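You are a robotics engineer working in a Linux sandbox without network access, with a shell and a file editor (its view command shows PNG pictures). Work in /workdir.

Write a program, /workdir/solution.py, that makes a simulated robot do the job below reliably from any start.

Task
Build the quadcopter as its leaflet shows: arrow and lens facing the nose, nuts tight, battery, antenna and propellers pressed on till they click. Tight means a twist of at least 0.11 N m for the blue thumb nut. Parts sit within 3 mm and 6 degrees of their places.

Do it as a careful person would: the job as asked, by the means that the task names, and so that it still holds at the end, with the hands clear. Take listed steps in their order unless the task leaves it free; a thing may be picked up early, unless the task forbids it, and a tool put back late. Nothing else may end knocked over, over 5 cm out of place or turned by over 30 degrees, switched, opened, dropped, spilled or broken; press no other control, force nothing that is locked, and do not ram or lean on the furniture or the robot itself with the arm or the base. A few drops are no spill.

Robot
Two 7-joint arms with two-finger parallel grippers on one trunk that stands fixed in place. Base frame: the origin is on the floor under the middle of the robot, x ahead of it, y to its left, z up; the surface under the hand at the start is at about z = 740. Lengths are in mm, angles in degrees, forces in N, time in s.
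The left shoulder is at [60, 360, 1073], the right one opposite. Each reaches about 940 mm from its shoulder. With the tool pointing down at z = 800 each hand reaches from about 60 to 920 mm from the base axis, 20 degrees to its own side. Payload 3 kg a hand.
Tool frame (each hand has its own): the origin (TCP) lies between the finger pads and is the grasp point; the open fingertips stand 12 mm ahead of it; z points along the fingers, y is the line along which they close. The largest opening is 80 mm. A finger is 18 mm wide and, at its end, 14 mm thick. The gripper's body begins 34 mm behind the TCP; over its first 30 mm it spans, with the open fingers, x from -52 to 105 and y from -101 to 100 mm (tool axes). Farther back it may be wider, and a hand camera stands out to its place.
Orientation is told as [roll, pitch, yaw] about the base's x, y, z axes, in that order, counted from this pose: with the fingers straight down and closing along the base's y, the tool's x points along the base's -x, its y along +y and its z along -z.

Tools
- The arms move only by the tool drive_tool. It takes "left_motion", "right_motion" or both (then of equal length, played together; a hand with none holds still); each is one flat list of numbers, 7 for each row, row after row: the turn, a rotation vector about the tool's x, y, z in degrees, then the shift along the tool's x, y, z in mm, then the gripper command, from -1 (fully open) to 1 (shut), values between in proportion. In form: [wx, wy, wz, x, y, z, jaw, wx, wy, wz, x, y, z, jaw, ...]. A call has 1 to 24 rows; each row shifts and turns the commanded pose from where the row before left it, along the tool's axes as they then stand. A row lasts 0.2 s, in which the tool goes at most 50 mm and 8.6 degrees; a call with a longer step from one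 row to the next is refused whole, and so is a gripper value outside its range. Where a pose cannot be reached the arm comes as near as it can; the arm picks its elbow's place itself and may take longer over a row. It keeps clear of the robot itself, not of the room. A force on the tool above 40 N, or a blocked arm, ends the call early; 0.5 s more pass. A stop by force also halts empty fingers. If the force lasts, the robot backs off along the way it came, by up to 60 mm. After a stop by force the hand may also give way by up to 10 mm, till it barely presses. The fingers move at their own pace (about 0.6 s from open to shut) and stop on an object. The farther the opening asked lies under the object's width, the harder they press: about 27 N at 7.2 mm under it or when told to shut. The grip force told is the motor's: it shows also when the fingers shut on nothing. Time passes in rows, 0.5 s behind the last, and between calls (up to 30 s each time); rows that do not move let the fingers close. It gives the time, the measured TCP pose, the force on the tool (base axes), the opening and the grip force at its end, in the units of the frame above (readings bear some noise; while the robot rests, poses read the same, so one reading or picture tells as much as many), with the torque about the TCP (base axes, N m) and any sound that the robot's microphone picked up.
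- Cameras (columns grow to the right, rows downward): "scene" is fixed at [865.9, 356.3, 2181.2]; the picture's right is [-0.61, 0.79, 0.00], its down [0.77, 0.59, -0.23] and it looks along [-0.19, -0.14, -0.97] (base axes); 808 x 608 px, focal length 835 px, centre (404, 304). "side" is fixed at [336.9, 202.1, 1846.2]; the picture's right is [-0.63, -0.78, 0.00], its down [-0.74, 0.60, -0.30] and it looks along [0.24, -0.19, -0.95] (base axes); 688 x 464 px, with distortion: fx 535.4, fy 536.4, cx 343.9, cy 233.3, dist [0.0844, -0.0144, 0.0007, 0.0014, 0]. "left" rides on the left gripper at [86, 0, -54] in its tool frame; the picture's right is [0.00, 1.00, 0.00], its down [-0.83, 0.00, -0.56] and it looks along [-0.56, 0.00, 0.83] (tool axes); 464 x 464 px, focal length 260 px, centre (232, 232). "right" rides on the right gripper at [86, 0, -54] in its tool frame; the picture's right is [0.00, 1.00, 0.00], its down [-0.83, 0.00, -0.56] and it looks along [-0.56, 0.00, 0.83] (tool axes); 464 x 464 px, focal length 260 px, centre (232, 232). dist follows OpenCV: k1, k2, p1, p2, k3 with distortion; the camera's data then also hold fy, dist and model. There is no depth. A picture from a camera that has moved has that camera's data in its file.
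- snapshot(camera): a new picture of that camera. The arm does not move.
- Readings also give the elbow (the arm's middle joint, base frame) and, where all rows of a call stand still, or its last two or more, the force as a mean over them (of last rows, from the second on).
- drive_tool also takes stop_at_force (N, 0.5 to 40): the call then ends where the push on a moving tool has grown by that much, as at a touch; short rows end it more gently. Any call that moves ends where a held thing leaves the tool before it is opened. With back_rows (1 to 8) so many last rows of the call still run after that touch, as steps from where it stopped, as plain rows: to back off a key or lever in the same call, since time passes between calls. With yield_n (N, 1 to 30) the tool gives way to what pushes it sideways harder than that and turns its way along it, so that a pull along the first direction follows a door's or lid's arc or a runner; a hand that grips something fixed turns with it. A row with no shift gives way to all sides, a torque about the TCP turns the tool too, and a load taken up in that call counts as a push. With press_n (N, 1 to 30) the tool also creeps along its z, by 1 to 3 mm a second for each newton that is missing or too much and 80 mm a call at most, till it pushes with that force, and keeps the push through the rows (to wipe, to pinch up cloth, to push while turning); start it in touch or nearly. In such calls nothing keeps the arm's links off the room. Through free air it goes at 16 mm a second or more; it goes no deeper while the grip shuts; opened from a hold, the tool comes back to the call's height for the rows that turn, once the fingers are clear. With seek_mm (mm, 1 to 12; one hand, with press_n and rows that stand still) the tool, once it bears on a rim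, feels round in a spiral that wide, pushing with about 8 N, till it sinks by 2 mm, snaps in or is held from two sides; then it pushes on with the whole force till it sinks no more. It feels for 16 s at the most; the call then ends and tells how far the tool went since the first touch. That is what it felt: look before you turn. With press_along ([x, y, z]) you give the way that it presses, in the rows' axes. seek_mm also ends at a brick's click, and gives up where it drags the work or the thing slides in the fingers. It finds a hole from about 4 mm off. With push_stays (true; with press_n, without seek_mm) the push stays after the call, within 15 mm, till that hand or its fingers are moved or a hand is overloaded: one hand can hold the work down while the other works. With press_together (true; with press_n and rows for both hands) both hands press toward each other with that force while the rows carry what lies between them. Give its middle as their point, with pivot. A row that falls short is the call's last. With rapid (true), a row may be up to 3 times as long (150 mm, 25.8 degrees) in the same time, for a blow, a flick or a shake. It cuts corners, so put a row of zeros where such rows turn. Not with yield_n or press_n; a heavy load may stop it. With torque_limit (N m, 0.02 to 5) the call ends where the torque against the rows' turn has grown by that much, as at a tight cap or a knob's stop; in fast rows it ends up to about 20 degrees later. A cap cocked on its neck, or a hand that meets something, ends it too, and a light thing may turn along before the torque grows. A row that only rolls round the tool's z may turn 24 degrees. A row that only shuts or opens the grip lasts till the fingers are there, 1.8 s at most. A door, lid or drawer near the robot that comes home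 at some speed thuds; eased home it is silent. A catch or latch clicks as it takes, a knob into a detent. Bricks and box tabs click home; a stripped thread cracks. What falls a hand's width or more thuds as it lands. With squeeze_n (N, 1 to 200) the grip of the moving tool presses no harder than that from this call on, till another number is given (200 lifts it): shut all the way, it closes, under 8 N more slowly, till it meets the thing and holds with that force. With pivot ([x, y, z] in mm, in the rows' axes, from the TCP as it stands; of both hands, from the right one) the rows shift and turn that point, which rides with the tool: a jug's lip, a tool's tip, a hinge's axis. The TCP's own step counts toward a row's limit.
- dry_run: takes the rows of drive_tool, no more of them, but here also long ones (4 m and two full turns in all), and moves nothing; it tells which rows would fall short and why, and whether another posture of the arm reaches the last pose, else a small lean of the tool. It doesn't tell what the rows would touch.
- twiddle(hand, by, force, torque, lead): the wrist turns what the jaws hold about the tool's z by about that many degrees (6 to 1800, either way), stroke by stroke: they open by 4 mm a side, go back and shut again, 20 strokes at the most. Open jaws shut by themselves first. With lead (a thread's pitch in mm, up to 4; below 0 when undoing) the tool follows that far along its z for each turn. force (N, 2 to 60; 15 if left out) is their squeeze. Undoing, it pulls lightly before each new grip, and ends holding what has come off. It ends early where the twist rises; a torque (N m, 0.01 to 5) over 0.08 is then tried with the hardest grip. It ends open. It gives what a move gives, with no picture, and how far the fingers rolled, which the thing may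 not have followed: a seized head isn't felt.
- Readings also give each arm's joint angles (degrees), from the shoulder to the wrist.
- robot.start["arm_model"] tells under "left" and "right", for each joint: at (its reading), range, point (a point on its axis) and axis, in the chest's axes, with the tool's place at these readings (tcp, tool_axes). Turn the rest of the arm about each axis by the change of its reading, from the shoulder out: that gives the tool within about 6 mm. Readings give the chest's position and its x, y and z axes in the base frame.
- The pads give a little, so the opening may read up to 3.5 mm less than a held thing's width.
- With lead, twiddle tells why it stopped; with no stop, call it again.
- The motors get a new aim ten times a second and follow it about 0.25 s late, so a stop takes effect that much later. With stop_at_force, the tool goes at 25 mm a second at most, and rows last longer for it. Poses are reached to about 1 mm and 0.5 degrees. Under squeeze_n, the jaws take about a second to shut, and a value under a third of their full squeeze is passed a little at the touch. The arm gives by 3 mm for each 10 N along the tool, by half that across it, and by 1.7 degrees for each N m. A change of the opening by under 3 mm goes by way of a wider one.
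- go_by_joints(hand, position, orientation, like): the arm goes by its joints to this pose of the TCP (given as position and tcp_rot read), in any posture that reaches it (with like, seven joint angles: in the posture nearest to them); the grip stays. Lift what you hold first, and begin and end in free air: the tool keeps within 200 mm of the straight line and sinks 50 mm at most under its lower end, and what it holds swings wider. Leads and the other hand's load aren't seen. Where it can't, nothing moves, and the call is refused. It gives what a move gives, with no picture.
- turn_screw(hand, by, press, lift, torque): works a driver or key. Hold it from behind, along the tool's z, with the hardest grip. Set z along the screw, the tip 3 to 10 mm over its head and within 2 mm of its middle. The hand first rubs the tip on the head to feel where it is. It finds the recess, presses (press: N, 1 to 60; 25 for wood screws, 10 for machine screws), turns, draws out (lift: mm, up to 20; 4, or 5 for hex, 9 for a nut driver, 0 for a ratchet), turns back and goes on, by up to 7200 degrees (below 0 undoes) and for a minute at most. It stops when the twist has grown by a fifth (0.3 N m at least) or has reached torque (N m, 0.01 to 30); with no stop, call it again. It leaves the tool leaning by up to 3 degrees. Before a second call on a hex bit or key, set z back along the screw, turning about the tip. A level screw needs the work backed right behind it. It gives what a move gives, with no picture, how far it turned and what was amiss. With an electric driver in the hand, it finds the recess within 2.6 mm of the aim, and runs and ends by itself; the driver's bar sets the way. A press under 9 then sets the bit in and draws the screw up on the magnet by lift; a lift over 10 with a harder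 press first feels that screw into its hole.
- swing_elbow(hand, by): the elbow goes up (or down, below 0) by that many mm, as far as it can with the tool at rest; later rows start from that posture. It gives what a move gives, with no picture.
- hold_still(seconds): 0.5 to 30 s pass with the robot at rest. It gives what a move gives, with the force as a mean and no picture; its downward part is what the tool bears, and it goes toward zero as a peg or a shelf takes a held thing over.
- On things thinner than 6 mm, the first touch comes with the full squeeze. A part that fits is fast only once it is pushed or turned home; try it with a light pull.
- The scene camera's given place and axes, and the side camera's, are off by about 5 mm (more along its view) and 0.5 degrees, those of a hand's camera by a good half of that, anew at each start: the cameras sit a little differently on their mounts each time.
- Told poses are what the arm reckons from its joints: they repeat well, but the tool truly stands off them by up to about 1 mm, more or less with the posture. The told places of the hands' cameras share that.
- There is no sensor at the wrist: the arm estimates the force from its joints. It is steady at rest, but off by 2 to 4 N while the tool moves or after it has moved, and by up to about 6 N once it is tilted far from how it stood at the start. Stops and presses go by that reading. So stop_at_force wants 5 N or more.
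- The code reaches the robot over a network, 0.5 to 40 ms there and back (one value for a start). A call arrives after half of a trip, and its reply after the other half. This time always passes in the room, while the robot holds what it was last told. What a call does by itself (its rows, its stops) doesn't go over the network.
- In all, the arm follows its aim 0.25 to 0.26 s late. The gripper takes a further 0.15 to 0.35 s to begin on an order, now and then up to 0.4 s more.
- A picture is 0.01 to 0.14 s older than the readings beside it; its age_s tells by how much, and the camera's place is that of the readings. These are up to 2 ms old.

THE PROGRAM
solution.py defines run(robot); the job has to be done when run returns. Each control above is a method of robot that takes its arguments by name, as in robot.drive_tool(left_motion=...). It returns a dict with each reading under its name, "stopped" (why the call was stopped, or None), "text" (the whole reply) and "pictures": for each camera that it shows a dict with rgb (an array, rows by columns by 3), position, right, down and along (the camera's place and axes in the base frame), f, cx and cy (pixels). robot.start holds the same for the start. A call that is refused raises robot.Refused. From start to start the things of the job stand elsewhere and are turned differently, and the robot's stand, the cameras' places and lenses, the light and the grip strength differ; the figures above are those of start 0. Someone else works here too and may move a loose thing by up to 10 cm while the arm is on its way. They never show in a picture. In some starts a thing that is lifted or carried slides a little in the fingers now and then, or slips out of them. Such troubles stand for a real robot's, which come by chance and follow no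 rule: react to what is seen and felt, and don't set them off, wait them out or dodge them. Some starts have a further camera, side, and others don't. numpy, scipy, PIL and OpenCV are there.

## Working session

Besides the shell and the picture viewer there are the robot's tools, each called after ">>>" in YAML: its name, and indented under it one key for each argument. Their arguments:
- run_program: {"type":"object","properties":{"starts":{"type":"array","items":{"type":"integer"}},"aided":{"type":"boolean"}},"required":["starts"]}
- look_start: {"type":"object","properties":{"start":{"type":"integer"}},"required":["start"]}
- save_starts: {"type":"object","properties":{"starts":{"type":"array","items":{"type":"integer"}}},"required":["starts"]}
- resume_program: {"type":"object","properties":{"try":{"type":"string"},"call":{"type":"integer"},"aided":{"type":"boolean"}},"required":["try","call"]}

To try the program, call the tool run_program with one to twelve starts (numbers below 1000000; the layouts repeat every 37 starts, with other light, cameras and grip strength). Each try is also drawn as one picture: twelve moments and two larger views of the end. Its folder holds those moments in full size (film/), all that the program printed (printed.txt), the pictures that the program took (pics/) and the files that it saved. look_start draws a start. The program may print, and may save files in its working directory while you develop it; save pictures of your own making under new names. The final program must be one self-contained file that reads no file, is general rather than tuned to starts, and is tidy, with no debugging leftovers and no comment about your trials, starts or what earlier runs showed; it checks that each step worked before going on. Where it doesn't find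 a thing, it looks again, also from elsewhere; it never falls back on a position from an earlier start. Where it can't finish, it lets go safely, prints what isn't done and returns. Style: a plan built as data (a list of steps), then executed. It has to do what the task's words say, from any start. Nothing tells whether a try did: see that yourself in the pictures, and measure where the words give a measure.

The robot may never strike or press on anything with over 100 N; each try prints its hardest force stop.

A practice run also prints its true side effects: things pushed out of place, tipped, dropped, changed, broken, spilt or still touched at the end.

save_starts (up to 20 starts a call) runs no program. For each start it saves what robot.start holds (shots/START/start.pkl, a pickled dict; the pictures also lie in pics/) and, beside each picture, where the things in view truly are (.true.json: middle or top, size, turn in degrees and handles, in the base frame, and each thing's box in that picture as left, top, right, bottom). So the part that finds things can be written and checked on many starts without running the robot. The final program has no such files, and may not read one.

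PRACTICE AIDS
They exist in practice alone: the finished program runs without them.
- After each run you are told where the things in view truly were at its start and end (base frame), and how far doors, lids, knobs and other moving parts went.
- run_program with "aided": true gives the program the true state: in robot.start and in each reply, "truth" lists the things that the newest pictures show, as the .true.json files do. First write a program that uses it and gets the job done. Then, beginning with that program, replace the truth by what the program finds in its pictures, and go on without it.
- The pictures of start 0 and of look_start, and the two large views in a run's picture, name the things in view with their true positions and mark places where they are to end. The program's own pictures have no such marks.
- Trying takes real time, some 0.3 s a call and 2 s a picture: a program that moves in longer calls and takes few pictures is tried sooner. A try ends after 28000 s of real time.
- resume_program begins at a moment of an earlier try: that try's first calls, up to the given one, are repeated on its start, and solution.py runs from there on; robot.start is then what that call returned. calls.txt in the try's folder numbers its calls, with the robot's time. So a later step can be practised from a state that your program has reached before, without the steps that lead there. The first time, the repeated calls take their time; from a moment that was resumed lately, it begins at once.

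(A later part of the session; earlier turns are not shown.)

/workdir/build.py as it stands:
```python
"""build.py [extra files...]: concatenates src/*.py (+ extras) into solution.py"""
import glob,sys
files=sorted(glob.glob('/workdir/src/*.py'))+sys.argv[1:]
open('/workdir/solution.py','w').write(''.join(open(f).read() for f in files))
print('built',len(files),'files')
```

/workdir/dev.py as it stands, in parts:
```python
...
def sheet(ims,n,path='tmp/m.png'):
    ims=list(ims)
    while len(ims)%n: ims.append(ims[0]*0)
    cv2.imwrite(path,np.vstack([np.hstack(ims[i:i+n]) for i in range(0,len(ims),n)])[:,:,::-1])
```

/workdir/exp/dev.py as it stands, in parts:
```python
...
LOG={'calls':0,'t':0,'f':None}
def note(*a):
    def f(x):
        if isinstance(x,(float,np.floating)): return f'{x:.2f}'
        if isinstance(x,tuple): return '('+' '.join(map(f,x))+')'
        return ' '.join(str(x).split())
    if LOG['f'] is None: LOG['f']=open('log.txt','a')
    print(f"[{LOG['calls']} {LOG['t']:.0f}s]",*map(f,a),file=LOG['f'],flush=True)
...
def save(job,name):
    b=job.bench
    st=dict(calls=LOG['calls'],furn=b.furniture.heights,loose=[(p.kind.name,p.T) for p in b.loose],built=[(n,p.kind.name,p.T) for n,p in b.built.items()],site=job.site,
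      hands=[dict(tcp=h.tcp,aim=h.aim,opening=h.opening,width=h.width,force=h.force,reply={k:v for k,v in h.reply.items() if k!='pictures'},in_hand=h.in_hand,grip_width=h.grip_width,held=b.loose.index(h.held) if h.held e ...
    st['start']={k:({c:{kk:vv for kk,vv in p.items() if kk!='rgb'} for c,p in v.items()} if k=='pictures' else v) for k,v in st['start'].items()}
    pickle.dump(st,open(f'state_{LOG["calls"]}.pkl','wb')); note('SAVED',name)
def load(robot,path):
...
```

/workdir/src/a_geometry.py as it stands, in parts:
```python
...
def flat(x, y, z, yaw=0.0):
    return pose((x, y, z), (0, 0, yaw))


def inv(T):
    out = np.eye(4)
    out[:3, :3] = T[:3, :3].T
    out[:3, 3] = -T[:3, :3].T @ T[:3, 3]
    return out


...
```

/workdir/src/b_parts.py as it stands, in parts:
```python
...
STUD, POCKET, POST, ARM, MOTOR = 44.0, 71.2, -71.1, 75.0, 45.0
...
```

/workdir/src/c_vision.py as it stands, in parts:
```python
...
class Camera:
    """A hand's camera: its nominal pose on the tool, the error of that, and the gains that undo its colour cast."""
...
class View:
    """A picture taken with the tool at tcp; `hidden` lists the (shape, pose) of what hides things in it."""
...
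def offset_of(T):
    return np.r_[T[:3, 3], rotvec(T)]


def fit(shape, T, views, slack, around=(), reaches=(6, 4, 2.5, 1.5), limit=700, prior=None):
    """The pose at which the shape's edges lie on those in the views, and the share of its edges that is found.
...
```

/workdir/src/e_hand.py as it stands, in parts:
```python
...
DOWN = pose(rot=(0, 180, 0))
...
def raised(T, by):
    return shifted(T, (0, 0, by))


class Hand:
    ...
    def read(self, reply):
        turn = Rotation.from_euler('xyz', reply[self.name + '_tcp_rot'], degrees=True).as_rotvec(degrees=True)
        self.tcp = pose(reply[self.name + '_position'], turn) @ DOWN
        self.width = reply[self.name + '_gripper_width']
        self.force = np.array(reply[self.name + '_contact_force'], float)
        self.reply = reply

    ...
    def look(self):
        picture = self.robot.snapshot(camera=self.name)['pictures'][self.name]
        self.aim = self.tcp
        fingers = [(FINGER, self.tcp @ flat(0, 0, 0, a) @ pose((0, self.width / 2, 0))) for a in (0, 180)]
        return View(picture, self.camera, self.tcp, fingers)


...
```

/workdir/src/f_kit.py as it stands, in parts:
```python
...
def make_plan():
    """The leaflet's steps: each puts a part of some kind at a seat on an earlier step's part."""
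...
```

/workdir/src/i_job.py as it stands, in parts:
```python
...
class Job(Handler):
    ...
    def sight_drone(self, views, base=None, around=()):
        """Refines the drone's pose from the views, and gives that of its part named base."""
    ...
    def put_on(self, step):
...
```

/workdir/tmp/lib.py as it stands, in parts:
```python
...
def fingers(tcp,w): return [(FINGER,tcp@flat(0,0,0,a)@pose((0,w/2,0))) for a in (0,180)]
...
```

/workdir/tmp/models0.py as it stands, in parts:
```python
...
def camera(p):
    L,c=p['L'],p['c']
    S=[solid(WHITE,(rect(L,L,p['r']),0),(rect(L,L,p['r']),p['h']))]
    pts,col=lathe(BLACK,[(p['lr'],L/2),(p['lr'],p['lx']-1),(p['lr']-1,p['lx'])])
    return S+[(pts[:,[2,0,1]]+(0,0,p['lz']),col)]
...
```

```bash
cd /workdir && cut -c1-200 runs/013_start0/log.txt
```

```text
[97 0s] fetch red arm [882.89 425.48] None
[97 0s] shift red arm left [-49.38 -0.97 18.21 6.98 -9.99 0.61] 9.78
[99 158s] sight red arm [ 0. -0.18 -0.01 0.05 -0.13 -0.19] 0.80 0.79
[101 159s] sight red arm [ 0.89 -0.23 -0.85 -0. -0.31 0.02] 0.76 0.77
[103 162s] down [-0.4 -0.38 -0.61 -0.06 0.05 -0.06] [ 0. -1.1 0.9] None
[104 164s] shut 15.50 16 [-0.1 -1.6 1.1]
[105 164s] held [1.75 0.81 0.16 1.94 0.15 0.74] 0.51 [-50.91 -0.57 18.63 5.04 -10.12 0.12]
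[108 168s] load [-0.14 0.1 0.02 0.86 0.07 -0.06] 0.57
[114 175s] sight red arm [-2.45 0.25 -0.04 0.09 -0.12 0.09] 0.81 0.81
[114 175s] fetch red arm [638.41 302.02] (1.34 0.14 left)
[116 177s] sight red arm [ 0.02 0.18 0.12 -0.04 0.01 -0.13] 0.87 0.87
[118 178s] sight red arm [-0.09 -0.27 0.04 0.07 -0.11 0.09] 0.83 0.82
[120 182s] down [-0.36 0.36 0.71 0.11 -0.18 0.06] [-0.4 -1.5 2. ] None
[121 183s] shut 14.10 14.50 [-0.2 -1.5 1.5]
[122 183s] held [ 0.34 -0.31 0.01 0.22 -0.27 -0.38] 0.71 [-4.97 0.33 13.61 -0.33 0.09 0.31]
[125 187s] load [-0.01 -0.01 -0.02 -0.02 -0. 0.06] 0.72
[125 187s] drone [ 0.42 0.28 0.01 -0.06 -0.21 0.08] 0.83
[125 187s] base [ 0.06 -0.05 0.02 0.01 0.01 -0.08] 0.85
[127 189s] load [ 0. 0.01 -0.01 0.01 0. 0.01] 0.66
[127 189s] drone [ 0.02 0.16 -0.08 0. 0.06 -0.01] 0.75
[127 189s] base [ 0.06 -0.02 0.03 0.02 0.02 -0.04] 0.79
[128 191s] line [-0.54 -0.18 0.39 0.18 -0.12 0.05]
[129 192s] line [ 0.34 0.04 -0.43 -0.22 0.17 -0.04]
[130 194s] line [ 0.21 0.08 -0.22 0.28 -0.02 -0.05]
[131 197s] lower [ 0.61 -0.13 -0.28 0.18 -0.42 0.06] [-1.2 0.1 5.5] None []
[135 202s] drone [-0.01 -0.15 -0.12 -0.02 -0.02 0.01] 0.83
[135 202s] base [ 0.06 -0.05 0.02 0.02 0. -0.07] 0.81
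[135 202s] RESULT rear left arm [ 0.27 -0. -0.14 0.11 -0.29 0.09] 0.83
[135 202s] SAVED rear left arm
[135 202s] fetch silver arm [610.92 459.43] (1.72 0.76 left)
[137 206s] sight silver arm [ 0.77 -0.11 0.11 -0.05 0.06 0.18] 0.88 0.88
[139 208s] sight silver arm [ 0.2 0.07 0.01 -0.05 -0.02 0.06] 0.84 0.83
[141 211s] down [-0.31 0.02 -0.18 -0.1 0.14 -0.27] [ 0.1 -0.7 1.2] None
[142 213s] shut 14.10 14.50 [ 0.4 -0.8 1.5]
[143 213s] held [ 0.05 0.29 0.14 0.32 -0.21 -0.21] 0.74 [ -5.3 -0.23 14.26 -0.11 -0.66 -179.52]
[147 220s] load [-0.02 0.03 -0. -0.05 0.04 0.08] 0.73
[147 220s] drone [ 0.26 -0.22 0.56 0.2 0.1 -0.35] 0.83
[147 220s] base [ 0.2 0.24 -0.03 0.01 0.05 0.02] 0.83
[149 222s] load [ 0.01 0.01 0.01 0.02 -0.02 0.04] 0.70
[149 222s] drone [ 0.05 0.04 -0.35 0.03 -0.1 0.04] 0.71
[149 222s] base [ 0.15 0.34 -0.24 -0.03 -0.02 -0.09] 0.77
[150 223s] line [-0.09 -0.09 0.89 0.13 -0.46 -0.33]
[151 226s] lower [ 0.41 0.16 0.17 0.13 -0.26 -0.43] [-0.3 0.1 1.9] stopped in row 14 (left hand): the force on the tool changed by as much as was asked; the commanded pose now lies on the row's line, 
[155 230s] drone [-0.41 0.1 -0.14 -0.04 0.01 0.23] 0.78
[155 230s] base [ 0.53 0.28 -0.03 -0.01 0.04 -0.19] 0.75
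[155 230s] RESULT rear right arm [ 0.46 -0.16 -0.08 -0.13 -0.05 -0.43] 0.75
[155 230s] SAVED rear right arm
[155 230s] fetch power board [561.74 210.16] (1.58 0.45 left)
[157 235s] sight power board [-0.07 -1.12 0.24 0.05 -0.16 0.15] 0.86 0.86
[159 237s] sight power board [-0.53 -0. 0.92 0.01 0.2 0.01] 0.44 0.01
[163 242s] Traceback (most recent call last): File "solution.py", line 1464, in run job.put_on(step); save(job,step.name) ~~~~~~~~~~^^^^^^ File "solution.py", line 1381, in put_on hand, index = self.f
[163 242s] SAVED error
```

```bash
cd /workdir && cat > exp/e5.py <<'E'
def run(robot):
    cfg=json.load(open('/workdir/exp/cfg.json'))
    job=load(robot,'/workdir/runs/'+cfg['state'])
    try:
        for step in make_plan():
            if step.name in job.bench.built or step.name in cfg.get('skip',()): continue
            for attempt in range(3):
                try:
                    job.put_on(step); break
                except Setback as e:
                    note('SETBACK',e)
                    if any(h.held for h in job.hands) or attempt==2: raise
            save(job,step.name)
            if step.name==cfg.get('until'): break
    except SystemExit: save(job,'exit')
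    except Exception: note(traceback.format_exc()); print(traceback.format_exc()); save(job,'error')
E
echo '{"state":"013_start0/state_163.pkl"}' > exp/cfg.json
python build.py exp/dev.py exp/e5.py; tail -3 runs/013_start0/calls.txt; ls runs
```

```text
built 11 files
161 238.9 s snapshot
162 241.9 s drive_tool
163 241.9 s snapshot
003_start0
004_start0
004_start13
004_start25
005_start0
006_start0
006_start14
006_start21
006_start25
006_start4
006_start7
007_start0
008_start0
009_start0
010_start0
011_start0
012_start0
013_start0
```

>>> resume_program:
  try: "013_start0"
  call: 163
  aided: true

```text
start 0: the program ran to its end; ended at 433 s after 132 calls; force stops 0; side effects: qd nut1 is still touched; picture: runs/014_start0/film.png
truly, at the start (base frame, mm): carbon frame middle [550.0, 80.0, 766.0], turned -85.0 degrees; red motor arm middle [882.0, 426.0, 760.0], turned -61.0 degrees; silver motor arm middle [611.0, 459.0, 760.0], turned -99.0 degrees; red motor arm middle [519.0, 437.0, 760.0], turned -63.0 degrees; silver motor arm middle [664.0, 279.0, 760.0], turned -180.0 degrees; green power board middle [562.0, 209.0, 748.0], turned 96.0 degrees; blue flight controller middle [753.0, 209.0, 744.0], turned -144.0 degrees; white camera middle [782.0, -195.0, 754.0], turned -84.0 degrees; green canopy middle [767.0, 361.0, 750.0], turned 92.0 degrees; orange propeller middle [561.0, -33.0, 745.0], turned 114.0 degrees; green propeller middle [681.0, -193.0, 745.0], turned 96.0 degrees; orange propeller middle [405.0, -227.0, 745.0], turned -2.0 degrees; green propeller middle [511.0, -305.0, 745.0], turned -115.0 degrees; blue thumb nut middle [817.0, -276.0, 746.0], turned 93.0 degrees; blue thumb nut middle [571.0, -169.0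, 746.0], turned -147.0 degrees; yellow banded battery middle [668.0, -71.0, 753.0], turned 40.0 degrees
truly, at the end (base frame, mm): carbon frame middle [367.0, 68.0, 766.0], turned -70.0 degrees; red motor arm middle [437.0, 38.0, 760.0], turned -24.0 degrees; silver motor arm middle [400.0, 136.0, 760.0], turned 65.0 degrees; red motor arm middle [301.0, 100.0, 760.0], turned 155.0 degrees; silver motor arm middle [338.0, 1.0, 760.0], turned -115.0 degrees; green power board middle [369.0, 68.0, 761.0], turned -70.0 degrees; blue flight controller middle [369.0, 69.0, 764.0], turned -70.0 degrees; white camera middle [296.0, 41.0, 759.0], turned -70.0 degrees; green canopy middle [369.0, 68.0, 770.0], turned -70.0 degrees; orange propeller middle [561.0, -33.0, 745.0], turned 114.0 degrees; green propeller middle [681.0, -193.0, 745.0], turned 96.0 degrees; orange propeller middle [405.0, -227.0, 745.0], turned -2.0 degrees; green propeller middle [511.0, -305.0, 745.0], turned -115.0 degrees; blue thumb nut middle [817.0, -276.0, 746.0], turned 93.0 degrees; blue thumb nut middle [328.0, 53.0, 786.0], turned -118.0 degrees; yellow banded battery middle [668.0, -71.0, 753.0], turned 40.0 degrees
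```

```bash
cd /workdir && cut -c1-200 runs/014_start0/log.txt
```

```text
[163 0s] fetch power board [514.86 187.37] (1.61 0.47 left)
[165 245s] sight power board [-0.32 -0.21 0.22 0.01 -0.16 -0.34] 0.84 0.84
[167 246s] sight power board [-0.17 -0.18 0.38 0.13 0.29 0.2 ] 0.86 0.89
[169 250s] down [ 0.14 0.01 -0.39 0.03 0.17 0.45] [-1.4 -0.7 2. ] None
[170 252s] shut 53.30 52.80 [-1.3 -0.8 2.2]
[171 252s] held [ 0.34 -0.25 -0.24 0.33 -0.01 -0.03] 0.81 [-0.47 0.34 14.63 -0.36 0.17 -0.42]
[174 258s] load [ 0.06 0.01 -0.03 -0.04 -0.09 -0.05] 0.74
[174 258s] drone [-0.26 0.67 0.02 -0.03 -0.21 -0.31] 0.77
[174 258s] base [ 0.18 0.12 0.1 0.01 0.09 -0.05] 0.74
[176 260s] load [ 0.01 -0. -0.02 -0.02 -0. 0.01] 0.74
[176 260s] drone [ 0.16 -0.3 0.01 -0.13 0.14 0.11] 0.63
[176 260s] base [ 0.13 0.19 0.12 -0.02 0.07 -0.04] 0.66
[177 262s] line [-0.62 0.04 0.23 0.09 -0.05 -0.17]
[178 263s] line [ 0.3 -0.3 0.53 0.09 0.05 0.23]
[179 265s] line [ 0.39 -0.34 0.23 0.09 0.05 0.23]
[180 266s] line [-0.23 0.31 -0.17 0.09 0.05 -0.17]
[181 268s] line [-0.29 0.12 0.23 0.09 0.05 -0.17]
[182 273s] lower [-0.26 0.27 -0.37 0.29 0.05 -0.18] [ 0.3 -0.3 6.3] None []
[186 277s] drone [-0.01 0.01 0.09 -0.01 -0.12 0.06] 0.75
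[186 277s] base [ 0.09 0.22 0.08 0.04 0.07 -0.1 ] 0.64
[186 277s] RESULT power board [-0.21 0.39 -0.11 0.26 0.19 -0.15] 0.87
[186 277s] SAVED power board
[186 277s] fetch flight controller [751.78 209.5 ] (680.88 678.92 left)
[186 277s] shift flight controller left [ 0. 5.14 14.61 -31.3 31.3 85.99] 9.36
[188 281s] sight flight controller [-1.43 -0.54 0.03 -0.12 0.01 0.22] 0.96 0.96
[190 283s] sight flight controller [ 0.14 0.2 0.78 0.06 -0.03 -0.09] 0.97 1.00
[192 286s] down [-0.32 -0.35 0.02 0.02 0.04 0.06] [-1.8 -2.9 1.8] None
[193 287s] shut 33.30 34.30 [-1. -2.9 0. ]
[194 287s] held [ 0.29 0.18 0.07 0.09 0.14 -0.02] 0.92 [ -0.32 5.3 14.21 -31.5 31.3 85.95]
[197 291s] load [ 0. 0.02 0. -0.01 0.07 -0.05] 0.87
[203 298s] sight flight controller [-0.19 -0.04 0.11 -0.01 -0.01 -0.06] 0.99 0.99
[203 298s] fetch flight controller [560.33 139.89] (2.02 0.06 left)
[205 303s] sight flight controller [ 0.08 0.48 -0.05 -0.01 0.15 0.25] 0.96 0.96
[207 304s] sight flight controller [ 0.64 -0.01 1.49 0.06 -0.2 0.18] 0.95 0.95
[209 308s] down [ 0.51 -0.01 -0.05 -0.34 -0.07 0.16] [ 0.5 -0.7 0.6] None
[210 309s] shut 32.90 34.30 [ 0.3 -0.2 0.8]
[211 309s] held [ 0.72 0.24 -0.29 -0.27 -0.21 -0.26] 0.91 [ -0.15 -0.31 14.14 -0.43 -0.1 -179.89]
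[214 314s] load [-0.05 -0.01 -0.03 0.03 0.02 0.02] 0.92
[214 314s] drone [ 0.43 -0.1 0.16 -0.11 0.1 0.01] 0.77
[214 314s] base [ 0.21 0.08 -0.02 -0.02 -0.03 -0.23] 0.85
[216 315s] load [ 0.01 -0.01 -0.02 -0.01 0.1 0.06] 0.84
[216 315s] drone [ 0.19 0.1 -0.04 -0.12 0.09 0.08] 0.74
[216 315s] base [ 0.12 0.06 -0.08 -0.05 0.02 -0.04] 0.82
[217 317s] line [ 0.09 0.35 -0.65 -0.05 -0.41 0.02]
[218 318s] line [-0.5 -0.36 0.54 -0.15 0.09 0.02]
[219 320s] line [ 0.23 -0.1 0.45 -0.15 0.09 0.02]
[220 323s] lower [ 0.25 -0.32 0.85 -0.15 0.09 0.02] [-1.3 0. 2.1] stopped in row 14 (left hand): the force on the tool changed by as much as was asked; the commanded pose now lies on the row's line, a
[224 327s] drone [-0.34 0.11 -0.07 0.17 -0.17 -0.06] 0.79
[224 327s] base [-0.1 -0.02 -0.01 -0.02 -0.02 -0.07] 0.78
[224 327s] RESULT flight controller [-0.21 -0.16 0.22 -0.31 0.24 0.07] 0.97
[224 327s] SAVED flight controller
[224 327s] fetch camera [ 786.36 -193.64] (6.48 5.04 right)
[227 335s] sight camera [-0.54 0.92 0.05 -0.03 -0.28 0.76] 0.92 0.92
[229 337s] sight camera [ 0.23 -0.05 -0.19 -0.04 0.54 -0.1 ] 0.79 0.78
[231 340s] down [-0.1 -0.41 -0.05 -0.03 0.46 -0.23] [-1.8 0.9 -0.5] None
[232 342s] shut 21.50 21.70 [-1.8 1.7 0.1]
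[233 342s] held [ 0.65 -0.03 0.47 -0.09 -0.91 -0.03] 0.80 [ -0.28 -0.01 22.38 1.48 -0.09 179.86]
[236 347s] load [ 1.04 -0.09 0.04 -0.02 -1.55 0.2 ] 0.69
[236 347s] slid [ 4.02 -0.1 -0.54 -0.03 -8.13 0.2 ] 0.78
[236 347s] drone [-0.39 -0.72 -0.3 0.01 0.18 0.13] 0.76
[236 347s] base [-0.18 0.26 -0. -0.02 -0.07 -0.17] 0.82
[238 349s] load [-0.15 -0.12 -0. -0.14 0.12 0.26] 0.67
[238 349s] drone [ 0.03 0.05 -0.04 -0.04 -0.04 0.02] 0.77
[238 349s] base [-0.17 0.21 0.07 -0.01 -0.12 -0.11] 0.81
[239 350s] line [ 0.68 0.49 0.35 -0.02 0.02 -0.1 ]
[240 352s] line [-0.67 0.03 -0.65 -0.02 0.02 -0.1 ]
[241 353s] line [ 0.19 0.03 0.25 -0.02 0.02 -0.1 ]
[242 356s] lower [ 0.65 -0.25 7.25 -0.02 0.02 -0.1 ] [-2.8 0.6 1.2] stopped in row 9 (right hand): the force on the tool changed by as much as was asked; the commanded pose now lies on the row's line,
[246 360s] drone [-0.05 -0.55 0.12 -0.01 0.03 0.11] 0.83
[246 360s] base [-0.23 0.31 0.01 0.01 -0.01 -0.23] 0.66
[246 360s] RESULT camera [4.56 0.03 2.39 0.48 3.35 0.13] 0.59
[246 360s] SAVED camera
[246 360s] fetch canopy [766.89 361.63] (4.03 2.48 left)
[249 368s] sight canopy [ 0.51 -0.72 0.09 0.06 -0.12 0.23] 0.88 0.89
[251 370s] sight canopy [ 0.04 0.34 -0.39 -0.03 -0.29 -0.07] 0.74 0.67
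[253 373s] down [-0.23 -0.27 -0.4 0.23 0.21 0.26] [-0.6 0.6 1.1] None
[254 375s] shut 43.70 44 [-0.7 0.2 0.6]
[255 375s] held [-0.25 -0.28 0.35 0.19 0.08 -0.07] 0.57 [ 0.46 0.32 14.35 -0.42 0.13 -0.3 ]
[258 381s] load [-0.08 0.01 0.02 0.01 0.09 -0.06] 0.68
[258 381s] drone [-0. 1.07 0.04 0.22 -0.21 -0.15] 0.70
[258 381s] base [-0.01 0.31 0.1 -0.01 0.1 -0.26] 0.68
[260 383s] load [-0.02 0.01 0.02 -0.01 0.01 0.04] 0.66
[260 383s] drone [-0. 0.01 -0.11 -0. 0.01 -0.03] 0.69
[260 383s] base [ 0. 0.29 0.23 0.02 0.2 -0.27] 0.70
[261 384s] line [-0.1 -0.17 0.14 -0.15 0.1 0.19]
[262 386s] line [-0.26 -0.32 0.14 -0.15 0.1 -0.31]
[263 388s] line [ 0.21 0.22 0.14 0.05 -0.2 0.09]
[264 392s] lower [-0.4 0.02 -0.16 0.05 -0.2 0.09] [-0.3 0.6 2.1] stopped in row 21 (left hand): the force on the tool changed by as much as was asked; the commanded pose now lies on the row's line, as
[268 396s] drone [ 0.13 0.33 0.06 0. 0. -0.04] 0.72
[268 396s] base [ 0. 0.23 0.06 0. 0.12 -0.23] 0.56
[268 396s] RESULT canopy [-0.42 0.49 -0.17 0.21 0.08 0.05] 0.87
[268 396s] SAVED canopy
[268 396s] fetch nut [ 570.78 -168.14] (1.08 0.02 right)
[271 406s] sight nut [ 0.37 -0.06 -0.02 -0.06 0.01 -3.51] 0.98 0.98
[273 407s] sight nut [-0.03 0.46 -1.03 0.03 0.07 -4.79] 0.92 0.89
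[273 407s] SETBACK the nut has moved
[273 407s] fetch nut [ 571.31 -167.99] (1.10 0.04 right)
[275 409s] sight nut [ 0.14 -0.75 1.06 0.01 -0.06 -3.57] 0.98 0.98
[277 410s] sight nut [-0. 0.01 0.06 0.01 0.1 -4.7 ] 0.96 0.95
[277 410s] SETBACK the nut has moved
[277 410s] fetch nut [ 570.94 -168.65] (1.10 0.04 right)
[279 412s] sight nut [-0.01 0.29 -0.1 -0.01 -0.12 0.94] 0.98 0.98
[281 414s] sight nut [ 0.02 -0.01 0.06 0.05 0.09 -0.74] 0.93 0.91
[283 417s] down [ 0.02 0.06 -0.18 -0.35 0.07 -0.28] [-2.9 0.2 -0.9] None
[284 418s] shut 17.80 18.30 [-2.8 0. -0.9]
[285 418s] held [-0.35 0.27 0.07 0.99 0.65 0.27] 0.78 [ 0.15 0.03 18.52 -1.14 1.05 120. ]
[288 422s] load [ 0.01 0.08 -0.01 -0.2 -0.03 -0.05] 0.86
[288 422s] drone [ 0.45 -1.07 0.21 -0.28 0.14 0.15] 0.75
[288 422s] base [-0.03 0.12 -0.02 -0.01 -0.04 0.01] 0.78
[290 424s] load [ 0.01 0.01 -0.01 -0.33 -0.23 0.02] 0.77
[290 424s] drone [-0.05 0.18 -0.05 -0.06 -0.09 0.05] 0.71
[290 424s] base [ 0. 0.15 -0.02 -0. 0.01 -0.05] 0.78
[291 426s] line [-0.09 -0.4 0.31 -0.13 -0.36 0.4 ]
[292 427s] line [ 0.37 0.32 -0.68 -0.31 0.35 -0.01]
[293 429s] line [ 0.05 0.44 0.01 0.2 0.06 -0. ]
[294 430s] line [ 0.05 0.13 -0.38 0.2 0.06 -0. ]
[295 433s] lower [-0.32 0.02 4.3 0.25 -0.02 -0. ] [-1.6 1. 0.9] stopped in row 12 (right hand): the force on the tool changed by as much as was asked; the commanded pose now lies on the row's line, as
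[295 433s] SAVED exit
```

```bash
cd /workdir && ls runs/014_start0/pics | grep png | tr '\n' ' '; cat tmp/common.py
```

```text
190_left.png 192_left.png 194_left.png 199_left.png 202_left.png 204_left.png 216_left.png 218_left.png 220_left.png 224_left.png 228_left.png 234_left.png 236_left.png 238_left.png 243_left.png 246_left.png 248_left.png 257_left.png 260_right.png 262_right.png 266_right.png 270_right.png 272_right.png 280_right.png 284_left.png 286_left.png 290_left.png 293_left.png 295_left.png 304_left.png 308_right.png 310_right.png 312_right.png 314_right.png 316_right.png 318_right.png 322_right.png 325_right.png 327_right.png import sys,time,json,pickle,glob; sys.path.insert(0,'/workdir')
from dev import loaddb,sheet
TRUE={'carbon frame':('frame',-90,(-2,0,0)),'silver motor arm':('silver arm',0,(0.5,0,0)),'red motor arm':('red arm',0,(0.5,0,0)),'green power board':('power board',90,(0,0,0)),
 'blue flight controller':('flight controller',-90,(0,0,0)),'green canopy':('canopy',90,(0,0,0)),'white camera':('camera',-90,(-3.5,0,0)),'yellow banded battery':('battery',90,(0,0,0)),
 'blue thumb nut':('nut',0,(0,0,0)),'orange propeller':('orange propeller',90,(0,0,0)),'green propeller':('green propeller',90,(0,0,0))}
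def truth(s):
    return [(TRUE[t['name']][0],flat(*t['centre'][:2],740,t['yaw']+TRUE[t['name']][1])@pose(TRUE[t['name']][2])) for t in json.load(open(f'/workdir/shots/{s}/pics/000_scene.true.json'))['things']]
```

```bash
cd /workdir && cat > tmp/sh.py <<'E'
import sys,cv2,numpy as np
# usage: sh.py run cols scale pic...
run,cols,scale=sys.argv[1],int(sys.argv[2]),float(sys.argv[3])
import glob
ims=[]
for p in sys.argv[4:]:
    f=glob.glob(f'/workdir/runs/{run}*/pics/{int(p):03d}_*.png')[0]
    im=cv2.resize(cv2.imread(f),None,fx=scale,fy=scale,interpolation=cv2.INTER_CUBIC if scale>1 else cv2.INTER_AREA); cv2.putText(im,p,(4,16),0,0.55,(0,255,255),1); ims.append(im)
while len(ims)%cols: ims.append(np.zeros_like(ims[0]))
cv2.imwrite('/workdir/tmp/sheet.png',np.vstack([np.hstack(ims[i:i+cols]) for i in range(0,len(ims),cols)]))
E
python tmp/sh.py 014 3 1 262 266 270 272 280 304 325 327 257
```

```text
(no output)
```

View /workdir/tmp/sheet.png

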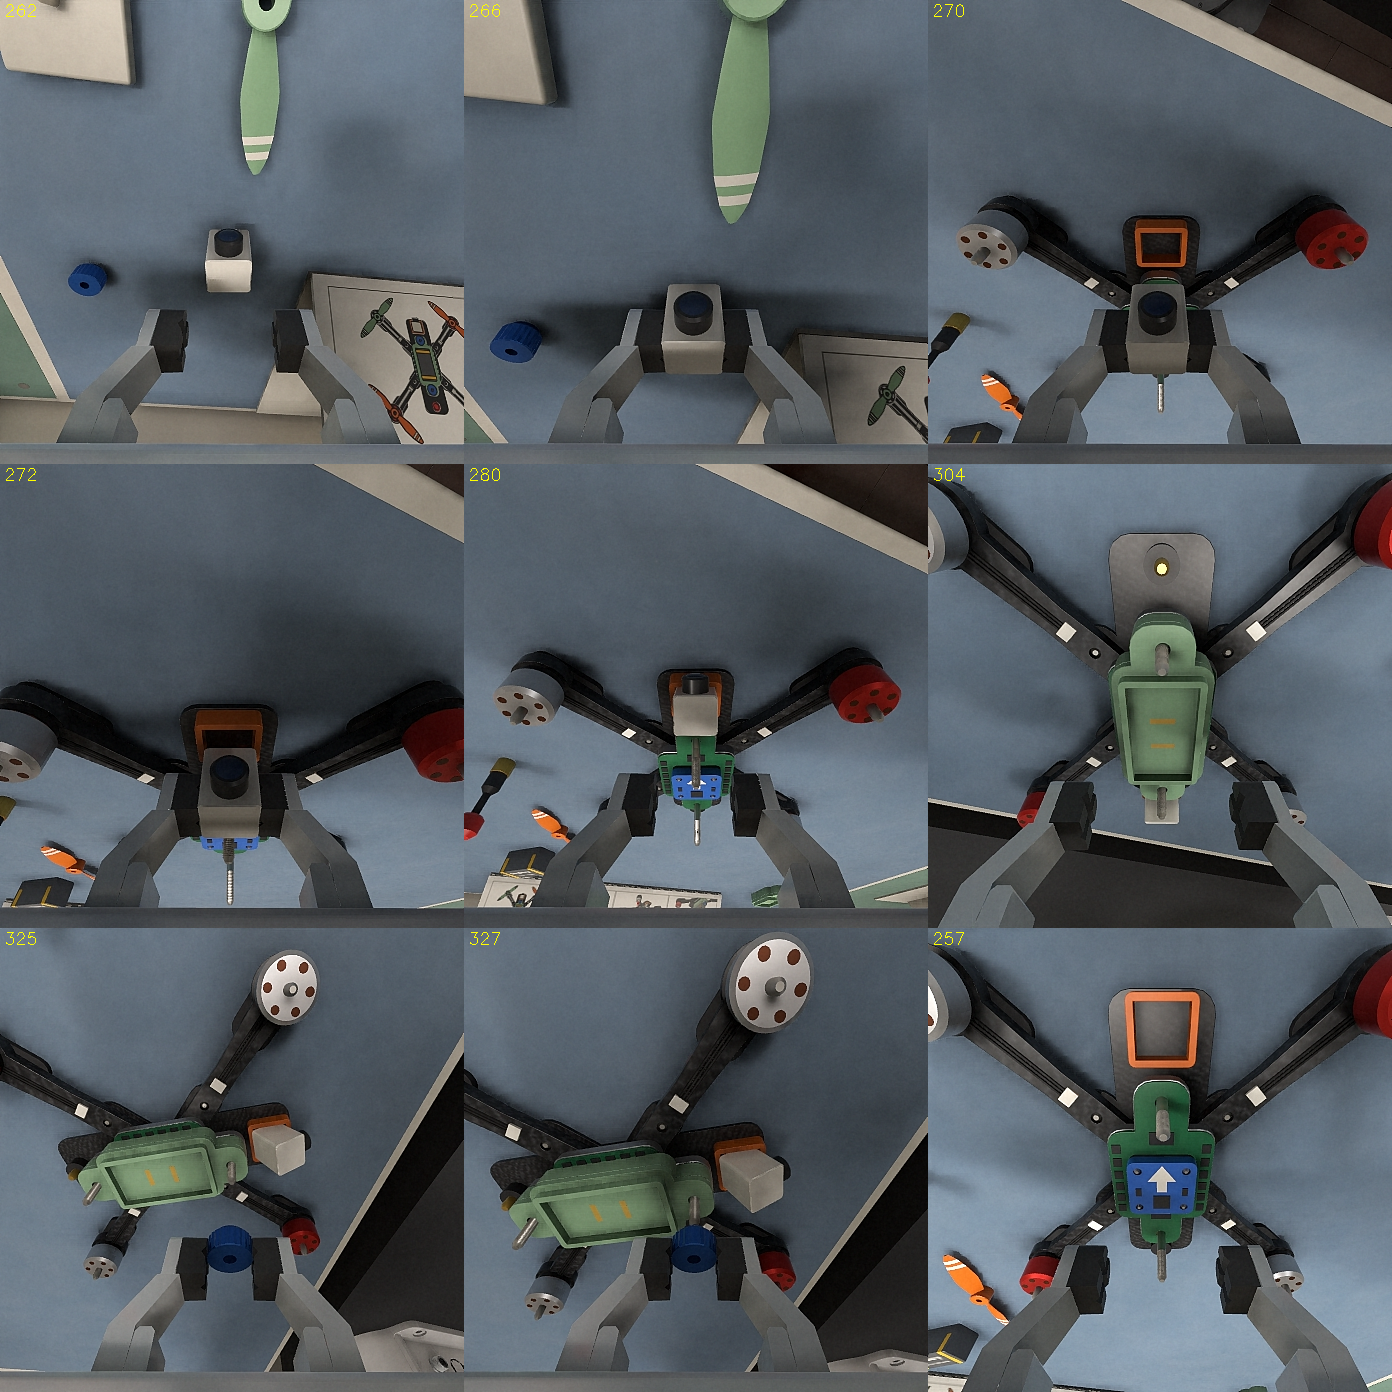

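```bash
cd /workdir; cat runs/014_start0/pics/266_right.json; cat tmp/ba.py | head -80
```

```text
{"position": [701.3, -205.2, 816.6], "right": [-0.1069, 0.9942, 0.0017], "down": [0.8197, 0.0872, 0.5661], "along": [0.5627, 0.0618, -0.8243], "f": 259.9, "cx": 232.0, "cy": 232.0, "age_s": 0.092}import sys; sys.path.insert(0,'/workdir')
from dev import loaddb,sheet
import pickle,os
exec(open('src/a_geometry.py').read()); exec(open('tmp/models0.py').read()); exec(open('src/c_vision.py').read())
db=loaddb('004_start25','004_start13','004_start0')
K={'carbon frame':('frame',frame,-90,(-2,0,0)),'silver motor arm':('arm',arm,0,(-74.5,0,0)),'red motor arm':('arm',lambda p:arm(p,RED),0,(-74.5,0,0)),'green power board':('board',board,90,(0,0,0)),
 'blue flight controller':('fc',fc,-90,(0,0,0)),'green canopy':('canopy',canopy,90,(0,0,0)),'white camera':('camera',camera,-90,(-3.5,0,0)),'yellow banded battery':('battery',battery,90,(0,0,0)),
 'blue thumb nut':('nut',nut,0,(0,0,0)),'antenna':('antenna',antenna,0,(0,0,0)),'orange propeller':('prop',lambda p:prop(p,ORANGE,HAND),90,(0,0,0)),'green propeller':('prop',lambda p:prop(p,MINT,-HAND),90,(0,0,0))}
HAND=1
def verts(S): return [s[0] for s in S]
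def bary(shape):
    # for each sample: the two corners that it lies between
    out=np.zeros((len(shape.points),3)); base=np.r_[0,np.cumsum([len(c) for c in shape.corners])]
    for o,c in enumerate(shape.corners):
        ii=np.flatnonzero(shape.owners==o); d=c[None]-shape.points[ii,None]; s=(d*shape.tangents[ii,None]).sum(2); off=np.linalg.norm(d-s[...,None]*shape.tangents[ii,None],axis=2)>1e-4
        a=np.where(off|(s>0),-1e9,s).argmax(1); b=np.where(off|(s<0),1e9,s).argmin(1); r=np.arange(len(ii)); sa,sb=s[r,a],s[r,b]
        out[ii]=np.c_[a+base[o],b+base[o],-sa/(sb-sa+1e-12)]
    return out
def fing(d,sh): 
    T=np.eye(4); T[:3,:3]=d['R']; T[:3,3]=d['p']
    return [(sh,T@pose(rot=(0,0,a))@pose((0,d['w']/2,0))) for a in (0,180)]
def state():
    if os.path.exists('tmp/ba.pkl'): return pickle.load(open('tmp/ba.pkl','rb'))
    st=dict(P=P,mount={},T={})
    for d in db:
        st['mount'][d['run'],d['h']]=np.eye(4)
        if d['name'] in K:
            t=d['t']; st['T'][d['name']]=flat(*t['centre'][:2],740,t['yaw']+K[d['name']][2])@pose(K[d['name']][3])
    st['mount']['004_start25','left']=pose((-0.34,0.35,3.5),(0.09,0.07,-0.31))
    return st
def ba(st,names,reaches,shape_free=True,mount_free=True,fixed=(),sp=1.0):
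    ds=[d for d in db if d['name'] in names]
    for reach in reaches:
        idx={}; 
        def I(k): return idx.setdefault(k,len(idx))
        rows=[]; fs=Shape(finger(st['P']['finger'])); stats={}
        for name in names:
            key,fn=K[name][:2] if name!='fingers' else ('finger',finger); p=st['P'][key]; S=fn(p); sh=Shape(S); V=np.vstack(verts(S))
            if shape_free:
                B=bary(sh); dV={k:(np.vstack(verts(fn({**p,k:p[k]+1e-3})))-V)/1e-3 for k in p if k not in fixed}
            for d in ds:
                if d['name']!=name: continue
                mk=(d['run'],d['h']); v=View(d['cam'],st['mount'][mk],fing(d,fs) if name!='fingers' else [])
                for T,ar in ([(st['T'][name],[])] if name!='fingers' else [(a[1],[b]) for a,b in (fing(d,fs),fing(d,fs)[::-1])]):
                    o=Outline(sh,T,v,ar,limit=1500)
                    if len(o.points)<5: continue
                    q,n,w=o.match(T,reach); X=apply(T,o.points); r=((v.project(X)-q)*n).sum(1)
                    G=np.stack([((v.project(X+e*1e-3)-v.project(X))*n).sum(1)/1e-3 for e in np.eye(3)],1)
                    w=w/(1+(r/(0.25*reach))**2)**2
                    cols={}
                    if name!='fingers':
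                        for k in range(3): cols[I((name,k))]=G[:,k]
                        cols[I((name,3))]=np.cross(X-T[:3,3],G)[:,2]*np.pi/180
                        # small error of each view
                        for k in range(3): cols[I(('v',id(d),k))]=G[:,k]
                    if mount_free:
                        Gc=G@v.T[:3,:3]; Xc=apply(inv(v.T),X); J=np.c_[-Gc,-np.cross(Xc,Gc)*np.pi/180]
                        for k in range(6): cols[I((mk,k))]=J[:,k]
                    if shape_free:
                        b=B[o.chosen]; Go=G@T[:3,:3]
                        for k,dv in dV.items(): cols[I((key,k))]=((dv[b[:,0].astype(int)]*(1-b[:,2:])+dv[b[:,1].astype(int)]*b[:,2:])*Go).sum(1)
                    rows.append((cols,r,w)); stats.setdefault(name,[]).append((np.mean((abs(r)<0.8)*(w>0.05)),np.sqrt((w*r*r).sum()/w.sum())))
        n=len(idx); H=np.zeros((n,n)); g=np.zeros(n)
        for cols,r,w in rows:
            ii=list(cols); J=np.stack(list(cols.values()),1); H[np.ix_(ii,ii)]+=J.T@(J*w[:,None]); g[ii]+=J.T@(w*r)
        for k,i in idx.items():
            if k[0]=='v': H[i,i]+=1/0.08**2
            elif k[0] in P and isinstance(k[1],str): H[i,i]+=20+sp; g[i]+=sp*(st['P'][k[0]][k[1]]-P0[k[0]][k[1]])
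            elif k[0] in K and k[1]==2: H[i,i]+=50; g[i]+=50*(st['T'][k[0]][2,3]-740)
            else: H[i,i]+=0.5
        x=-np.linalg.solve(H,g)
        for name in names:
            if name!='fingers': st['T'][name]=nudged(st['T'][name],np.r_[[x[idx[name,k]] for k in range(3)],0,0,x[idx[name,3]]])
        for mk in st['mount']:
            if (mk,0) in idx: s=[x[idx[mk,k]] for k in range(6)]; st['mount'][mk]=st['mount'][mk]@pose(s[:3],s[3:])
        for k,i in idx.items():
            if k[0] in P and isinstance(k[1],str): st['P'][k[0]][k[1]]+=x[i]
    for name in names: print(name,np.mean(stats[name],0).round(2),st['T'][name][:3,3].round(2) if name in K else '')
    for mk,M in st['mount'].items():
        if (mk,0) in idx: print(mk,M[:3,3].round(2),rotvec(M).round(2))
```

```bash
cd /workdir && cat >> exp/dev.py <<'E'
_look=Hand.look
def _rec(self):
    v=_look(self)
    pickle.dump(dict(call=LOG['calls'],h=self.name,img=v.image.astype(np.uint8),f=v.focal,c=v.centre,tcp=v.tcp,w=self.width,cam=(self.camera.nominal,self.camera.error,self.camera.gains),
        held=self.held and (self.held.kind.name,self.in_hand)),open('views.pkl','ab'))
    return v
Hand.look=_rec
E
cat >> tmp/lib.py <<'E'
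def recviews(run):
    out={}; f=open(glob.glob(f'/workdir/runs/{run}*/views.pkl')[0],'rb')
    while True:
        try: d=pickle.load(f)
        except EOFError: return out
        cam=Camera(d['cam'][0]); cam.error,cam.gains=d['cam'][1:]
        v=View(dict(rgb=d['img'],f=d['f'][0],cx=d['c'][0]+.5,cy=d['c'][1]+.5),cam,d['tcp'],fingers(d['tcp'],d['w'])); v.d=d; v.h=d['h']; out[d['call']]=v
def recstate(run,call):
    st=pickle.load(open(glob.glob(f'/workdir/runs/{run}*/state_{call}.pkl')[0],'rb')); return st
def show(ims,cols,path='/workdir/tmp/sheet.png'):
    ims=list(ims)
    while len(ims)%cols: ims.append(np.zeros_like(ims[0]))
    cv2.imwrite(path,np.vstack([np.hstack(ims[i:i+cols]) for i in range(0,len(ims),cols)])[...,::-1])
E
python - <<'E'
import cv2,numpy as np
ims=[]
for n,c in ((262,(229,262)),(266,(229,328)),(270,(233,328)),(272,(229,328)),(325,(278,222)),(327,(288,245))):
    im=cv2.imread(f'runs/014_start0/pics/{n}_right.png'); p=im[c[1]-55:c[1]+55,c[0]-50:c[0]+50]
    ims.append(cv2.resize(np.clip(p*1.5,0,255).astype(np.uint8),None,fx=4,fy=4,interpolation=cv2.INTER_CUBIC))
cv2.imwrite('tmp/sheet.png',np.vstack([np.hstack(ims[:3]),np.hstack(ims[3:])]))
E
```

```text
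(no output)
```

View /workdir/tmp/sheet.png

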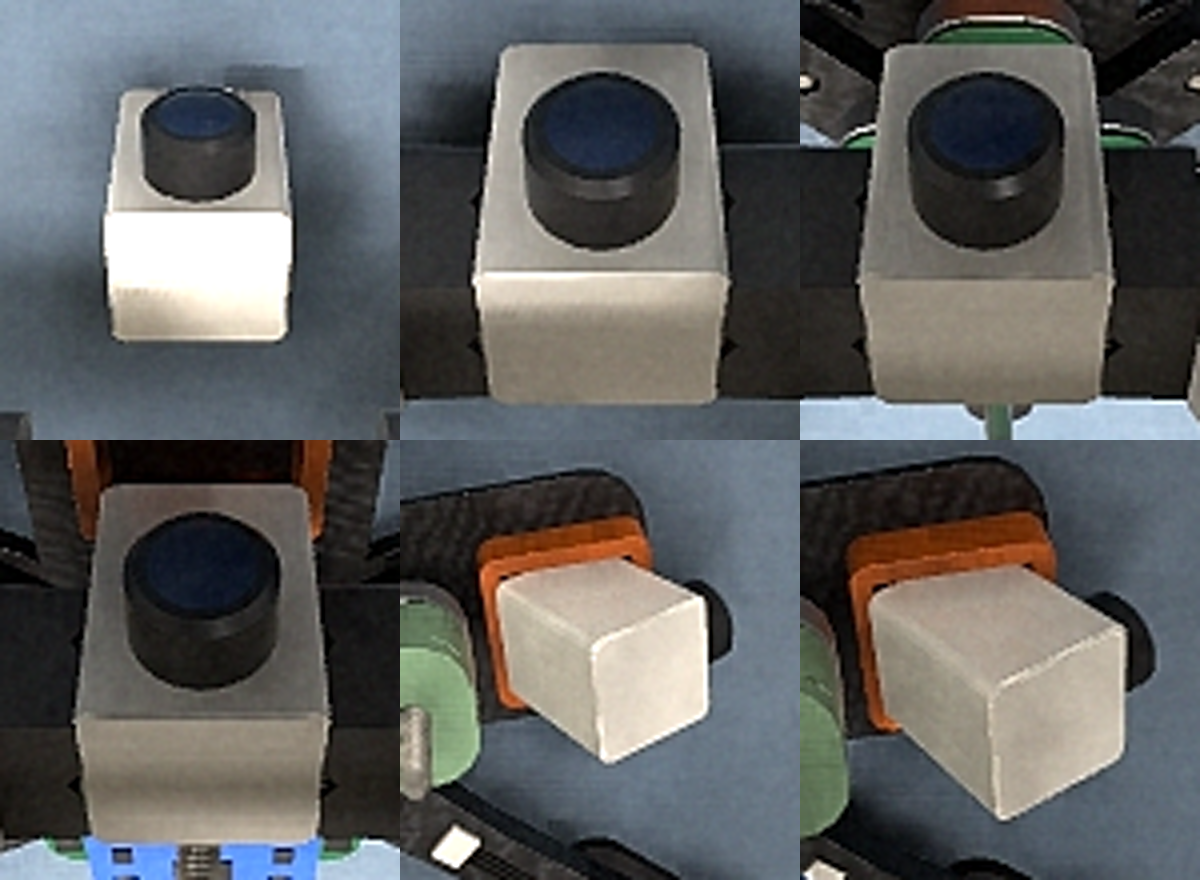

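```bash
cd /workdir && cat >> exp/dev.py <<'E'
def brief(hand):
    return ' | '.join(l for l in hand.reply['text'].split('\n') if not l.startswith(('left_','right_','chest','time')))
E
cat > exp/e4.py <<'E'
def run(robot):
    job=load(robot,'/workdir/runs/014_start0/state_295.pkl')
    hand=job.hands[1]; robot=hand.robot; goal=job.bench.built['frame'].T@flat(STUD,0,34.9); nut=hand.held
    def meas():
        v=hand.look()
        job.sight_drone([v],None,[nut.thing]); goal=job.bench.built['frame'].T@flat(STUD,0,34.9)
        T,s=max((fit(nut.kind.shape,raised(goal,z),[v],(.3,.3,3,.3,.3,1),[p.thing for p in job.bench.built.values()],(3,2,1.5)) for z in (0,2,4)),key=lambda r:r[1])
        note('nut',offset_of(inv(goal)@T),s,'tcp',offset_of(inv(goal)@hand.tcp@DOWN),hand.width,hand.force)
    meas()
    for i in range(4):
        hand.read(robot.twiddle(hand='right',by=360,lead=1.0,torque=0.14)); note(brief(hand)); note(hand.reply['right_wrist_torque'],[k for k in hand.reply if not k.startswith(('left','right_'))]); meas()
    save(job,'x')
E
python build.py exp/dev.py exp/e4.py
```

```text
built 11 files
```

>>> resume_program:
  try: "014_start0"
  call: 295
  aided: true

```text
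start 0: the program crashed; ended at 537 s after 9 calls; force stops 0; side effects: none; picture: runs/015_start0/film.png
truly, at the start (base frame, mm): carbon frame middle [550.0, 80.0, 766.0], turned -85.0 degrees; red motor arm middle [882.0, 426.0, 760.0], turned -61.0 degrees; silver motor arm middle [611.0, 459.0, 760.0], turned -99.0 degrees; red motor arm middle [519.0, 437.0, 760.0], turned -63.0 degrees; silver motor arm middle [664.0, 279.0, 760.0], turned -180.0 degrees; green power board middle [562.0, 209.0, 748.0], turned 96.0 degrees; blue flight controller middle [753.0, 209.0, 744.0], turned -144.0 degrees; white camera middle [782.0, -195.0, 754.0], turned -84.0 degrees; green canopy middle [767.0, 361.0, 750.0], turned 92.0 degrees; orange propeller middle [561.0, -33.0, 745.0], turned 114.0 degrees; green propeller middle [681.0, -193.0, 745.0], turned 96.0 degrees; orange propeller middle [405.0, -227.0, 745.0], turned -2.0 degrees; green propeller middle [511.0, -305.0, 745.0], turned -115.0 degrees; blue thumb nut middle [817.0, -276.0, 746.0], turned 93.0 degrees; blue thumb nut middle [571.0, -169.0, 746.0], turned -147.0 degrees; yellow banded battery middle [668.0, -71.0, 753.0], turned 40.0 degrees
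truly, at the end (base frame, mm): carbon frame middle [365.0, 63.0, 766.0], turned -71.0 degrees; red motor arm middle [434.0, 33.0, 760.0], turned -24.0 degrees; silver motor arm middle [398.0, 131.0, 760.0], turned 66.0 degrees; red motor arm middle [299.0, 96.0, 760.0], turned 155.0 degrees; silver motor arm middle [334.0, -3.0, 760.0], turned -116.0 degrees; green power board middle [366.0, 64.0, 761.0], turned -71.0 degrees; blue flight controller middle [366.0, 65.0, 764.0], turned -71.0 degrees; white camera middle [293.0, 38.0, 759.0], turned -71.0 degrees; green canopy middle [366.0, 64.0, 770.0], turned -71.0 degrees; orange propeller middle [561.0, -33.0, 745.0], turned 114.0 degrees; green propeller middle [681.0, -193.0, 745.0], turned 96.0 degrees; orange propeller middle [405.0, -227.0, 745.0], turned -2.0 degrees; green propeller middle [511.0, -305.0, 745.0], turned -115.0 degrees; blue thumb nut middle [817.0, -276.0, 746.0], turned 93.0 degrees; blue thumb nut middle [325.0, 50.0, 783.0], turned -109.0 degrees; yellow banded battery middle [668.0, -71.0, 753.0], turned 40.0 degrees
Traceback (most recent call last):
  File "solution.py", line 1477, in run
    hand.read(robot.twiddle(hand='right',by=360,lead=1.0,torque=0.14)); note(brief(hand)); note(hand.reply['right_wrist_torque'],[k for k in hand.reply if not k.startswith(('left','right_'))]); meas()
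                                                                                                                                                                                                  ~~~~^^
  File "solution.py", line 1472, in meas
    job.sight_drone([v],None,[nut.thing]); goal=job.bench.built['frame'].T@flat(STUD,0,34.9)
    ~~~~~~~~~~~~~~~^^^^^^^^^^^^^^^^^^^^^^
  File "solution.py", line 1352, in sight_drone
    raise Setback('the drone is not where it was')
<run_path>.Setback: the drone is not where it was
```

```bash
cd /workdir && cut -c1-700 runs/015_start0/log.txt
```

```text
[296 0s] drone [0.42 0.84 0.53 0.11 0.1 0.23] 0.61
[296 0s] nut [-0.22 0.05 -0.32 -0. -0.06 -0.01] 0.48 tcp [ -0.06 -0.65 22.37 0.46 0.09 -100.25] 17.80 [-1.6 1. 0.9]
[297 453s] fingers rolled: 360.0 | strokes: 3
[297 453s] [-0.32, -0.01, 0.01] ['stopped', 'text', 'time', 'chest position', 'chest axes', 'fingers rolled', 'strokes', 'truth', 'pictures']
[298 453s] drone [ 0.01 0.29 -0.89 0.36 -0.07 -0.49] 0.57
[298 453s] nut [-0.93 0.22 0.83 -0.01 -0.04 0.06] 0.63 tcp [ 1.27 1.36 23.06 -0.49 -0.26 80.44] 28.90 [-1.2 3.2 -0.3]
[299 480s] fingers rolled: 360.0 | strokes: 3
[299 480s] [-0.22, -0.28, 0.04] ['stopped', 'text', 'time', 'chest position', 'chest axes', 'fingers rolled', 'strokes', 'truth', 'pictures']
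[300 480s] drone [ 1.29 -0.74 0.41 -0.23 0.11 0.8 ] 0.51
[300 480s] nut [ 0. 0. 0. 0. -0. -0.] 0.00 tcp [ 2.93 1.82 22.38 -0.46 -0.58 79.43] 28.90 [-4.2 1.7 0.3]
[301 509s] fingers rolled: 360.0 | strokes: 3
[301 509s] [-0.15, 0.05, 0.02] ['stopped', 'text', 'time', 'chest position', 'chest axes', 'fingers rolled', 'strokes', 'truth', 'pictures']
[302 509s] drone [-1.6 1.52 -1.27 -0.01 0.03 -0.17] 0.52
[302 509s] nut [ 0. 0. 0. -0. 0. 0.] 0.00 tcp [ 8.26 0.59 23.25 -0.63 -0.6 79.4 ] 28.90 [ 0.4 -0.3 -2. ]
[303 537s] fingers rolled: 360.0 | strokes: 3
[303 537s] [-0.53, -0.1, 0.08] ['stopped', 'text', 'time', 'chest position', 'chest axes', 'fingers rolled', 'strokes', 'truth', 'pictures']
[304 537s] drone [-2.4 1.07 0.87 0.05 -0.02 4.73] 0.10
```

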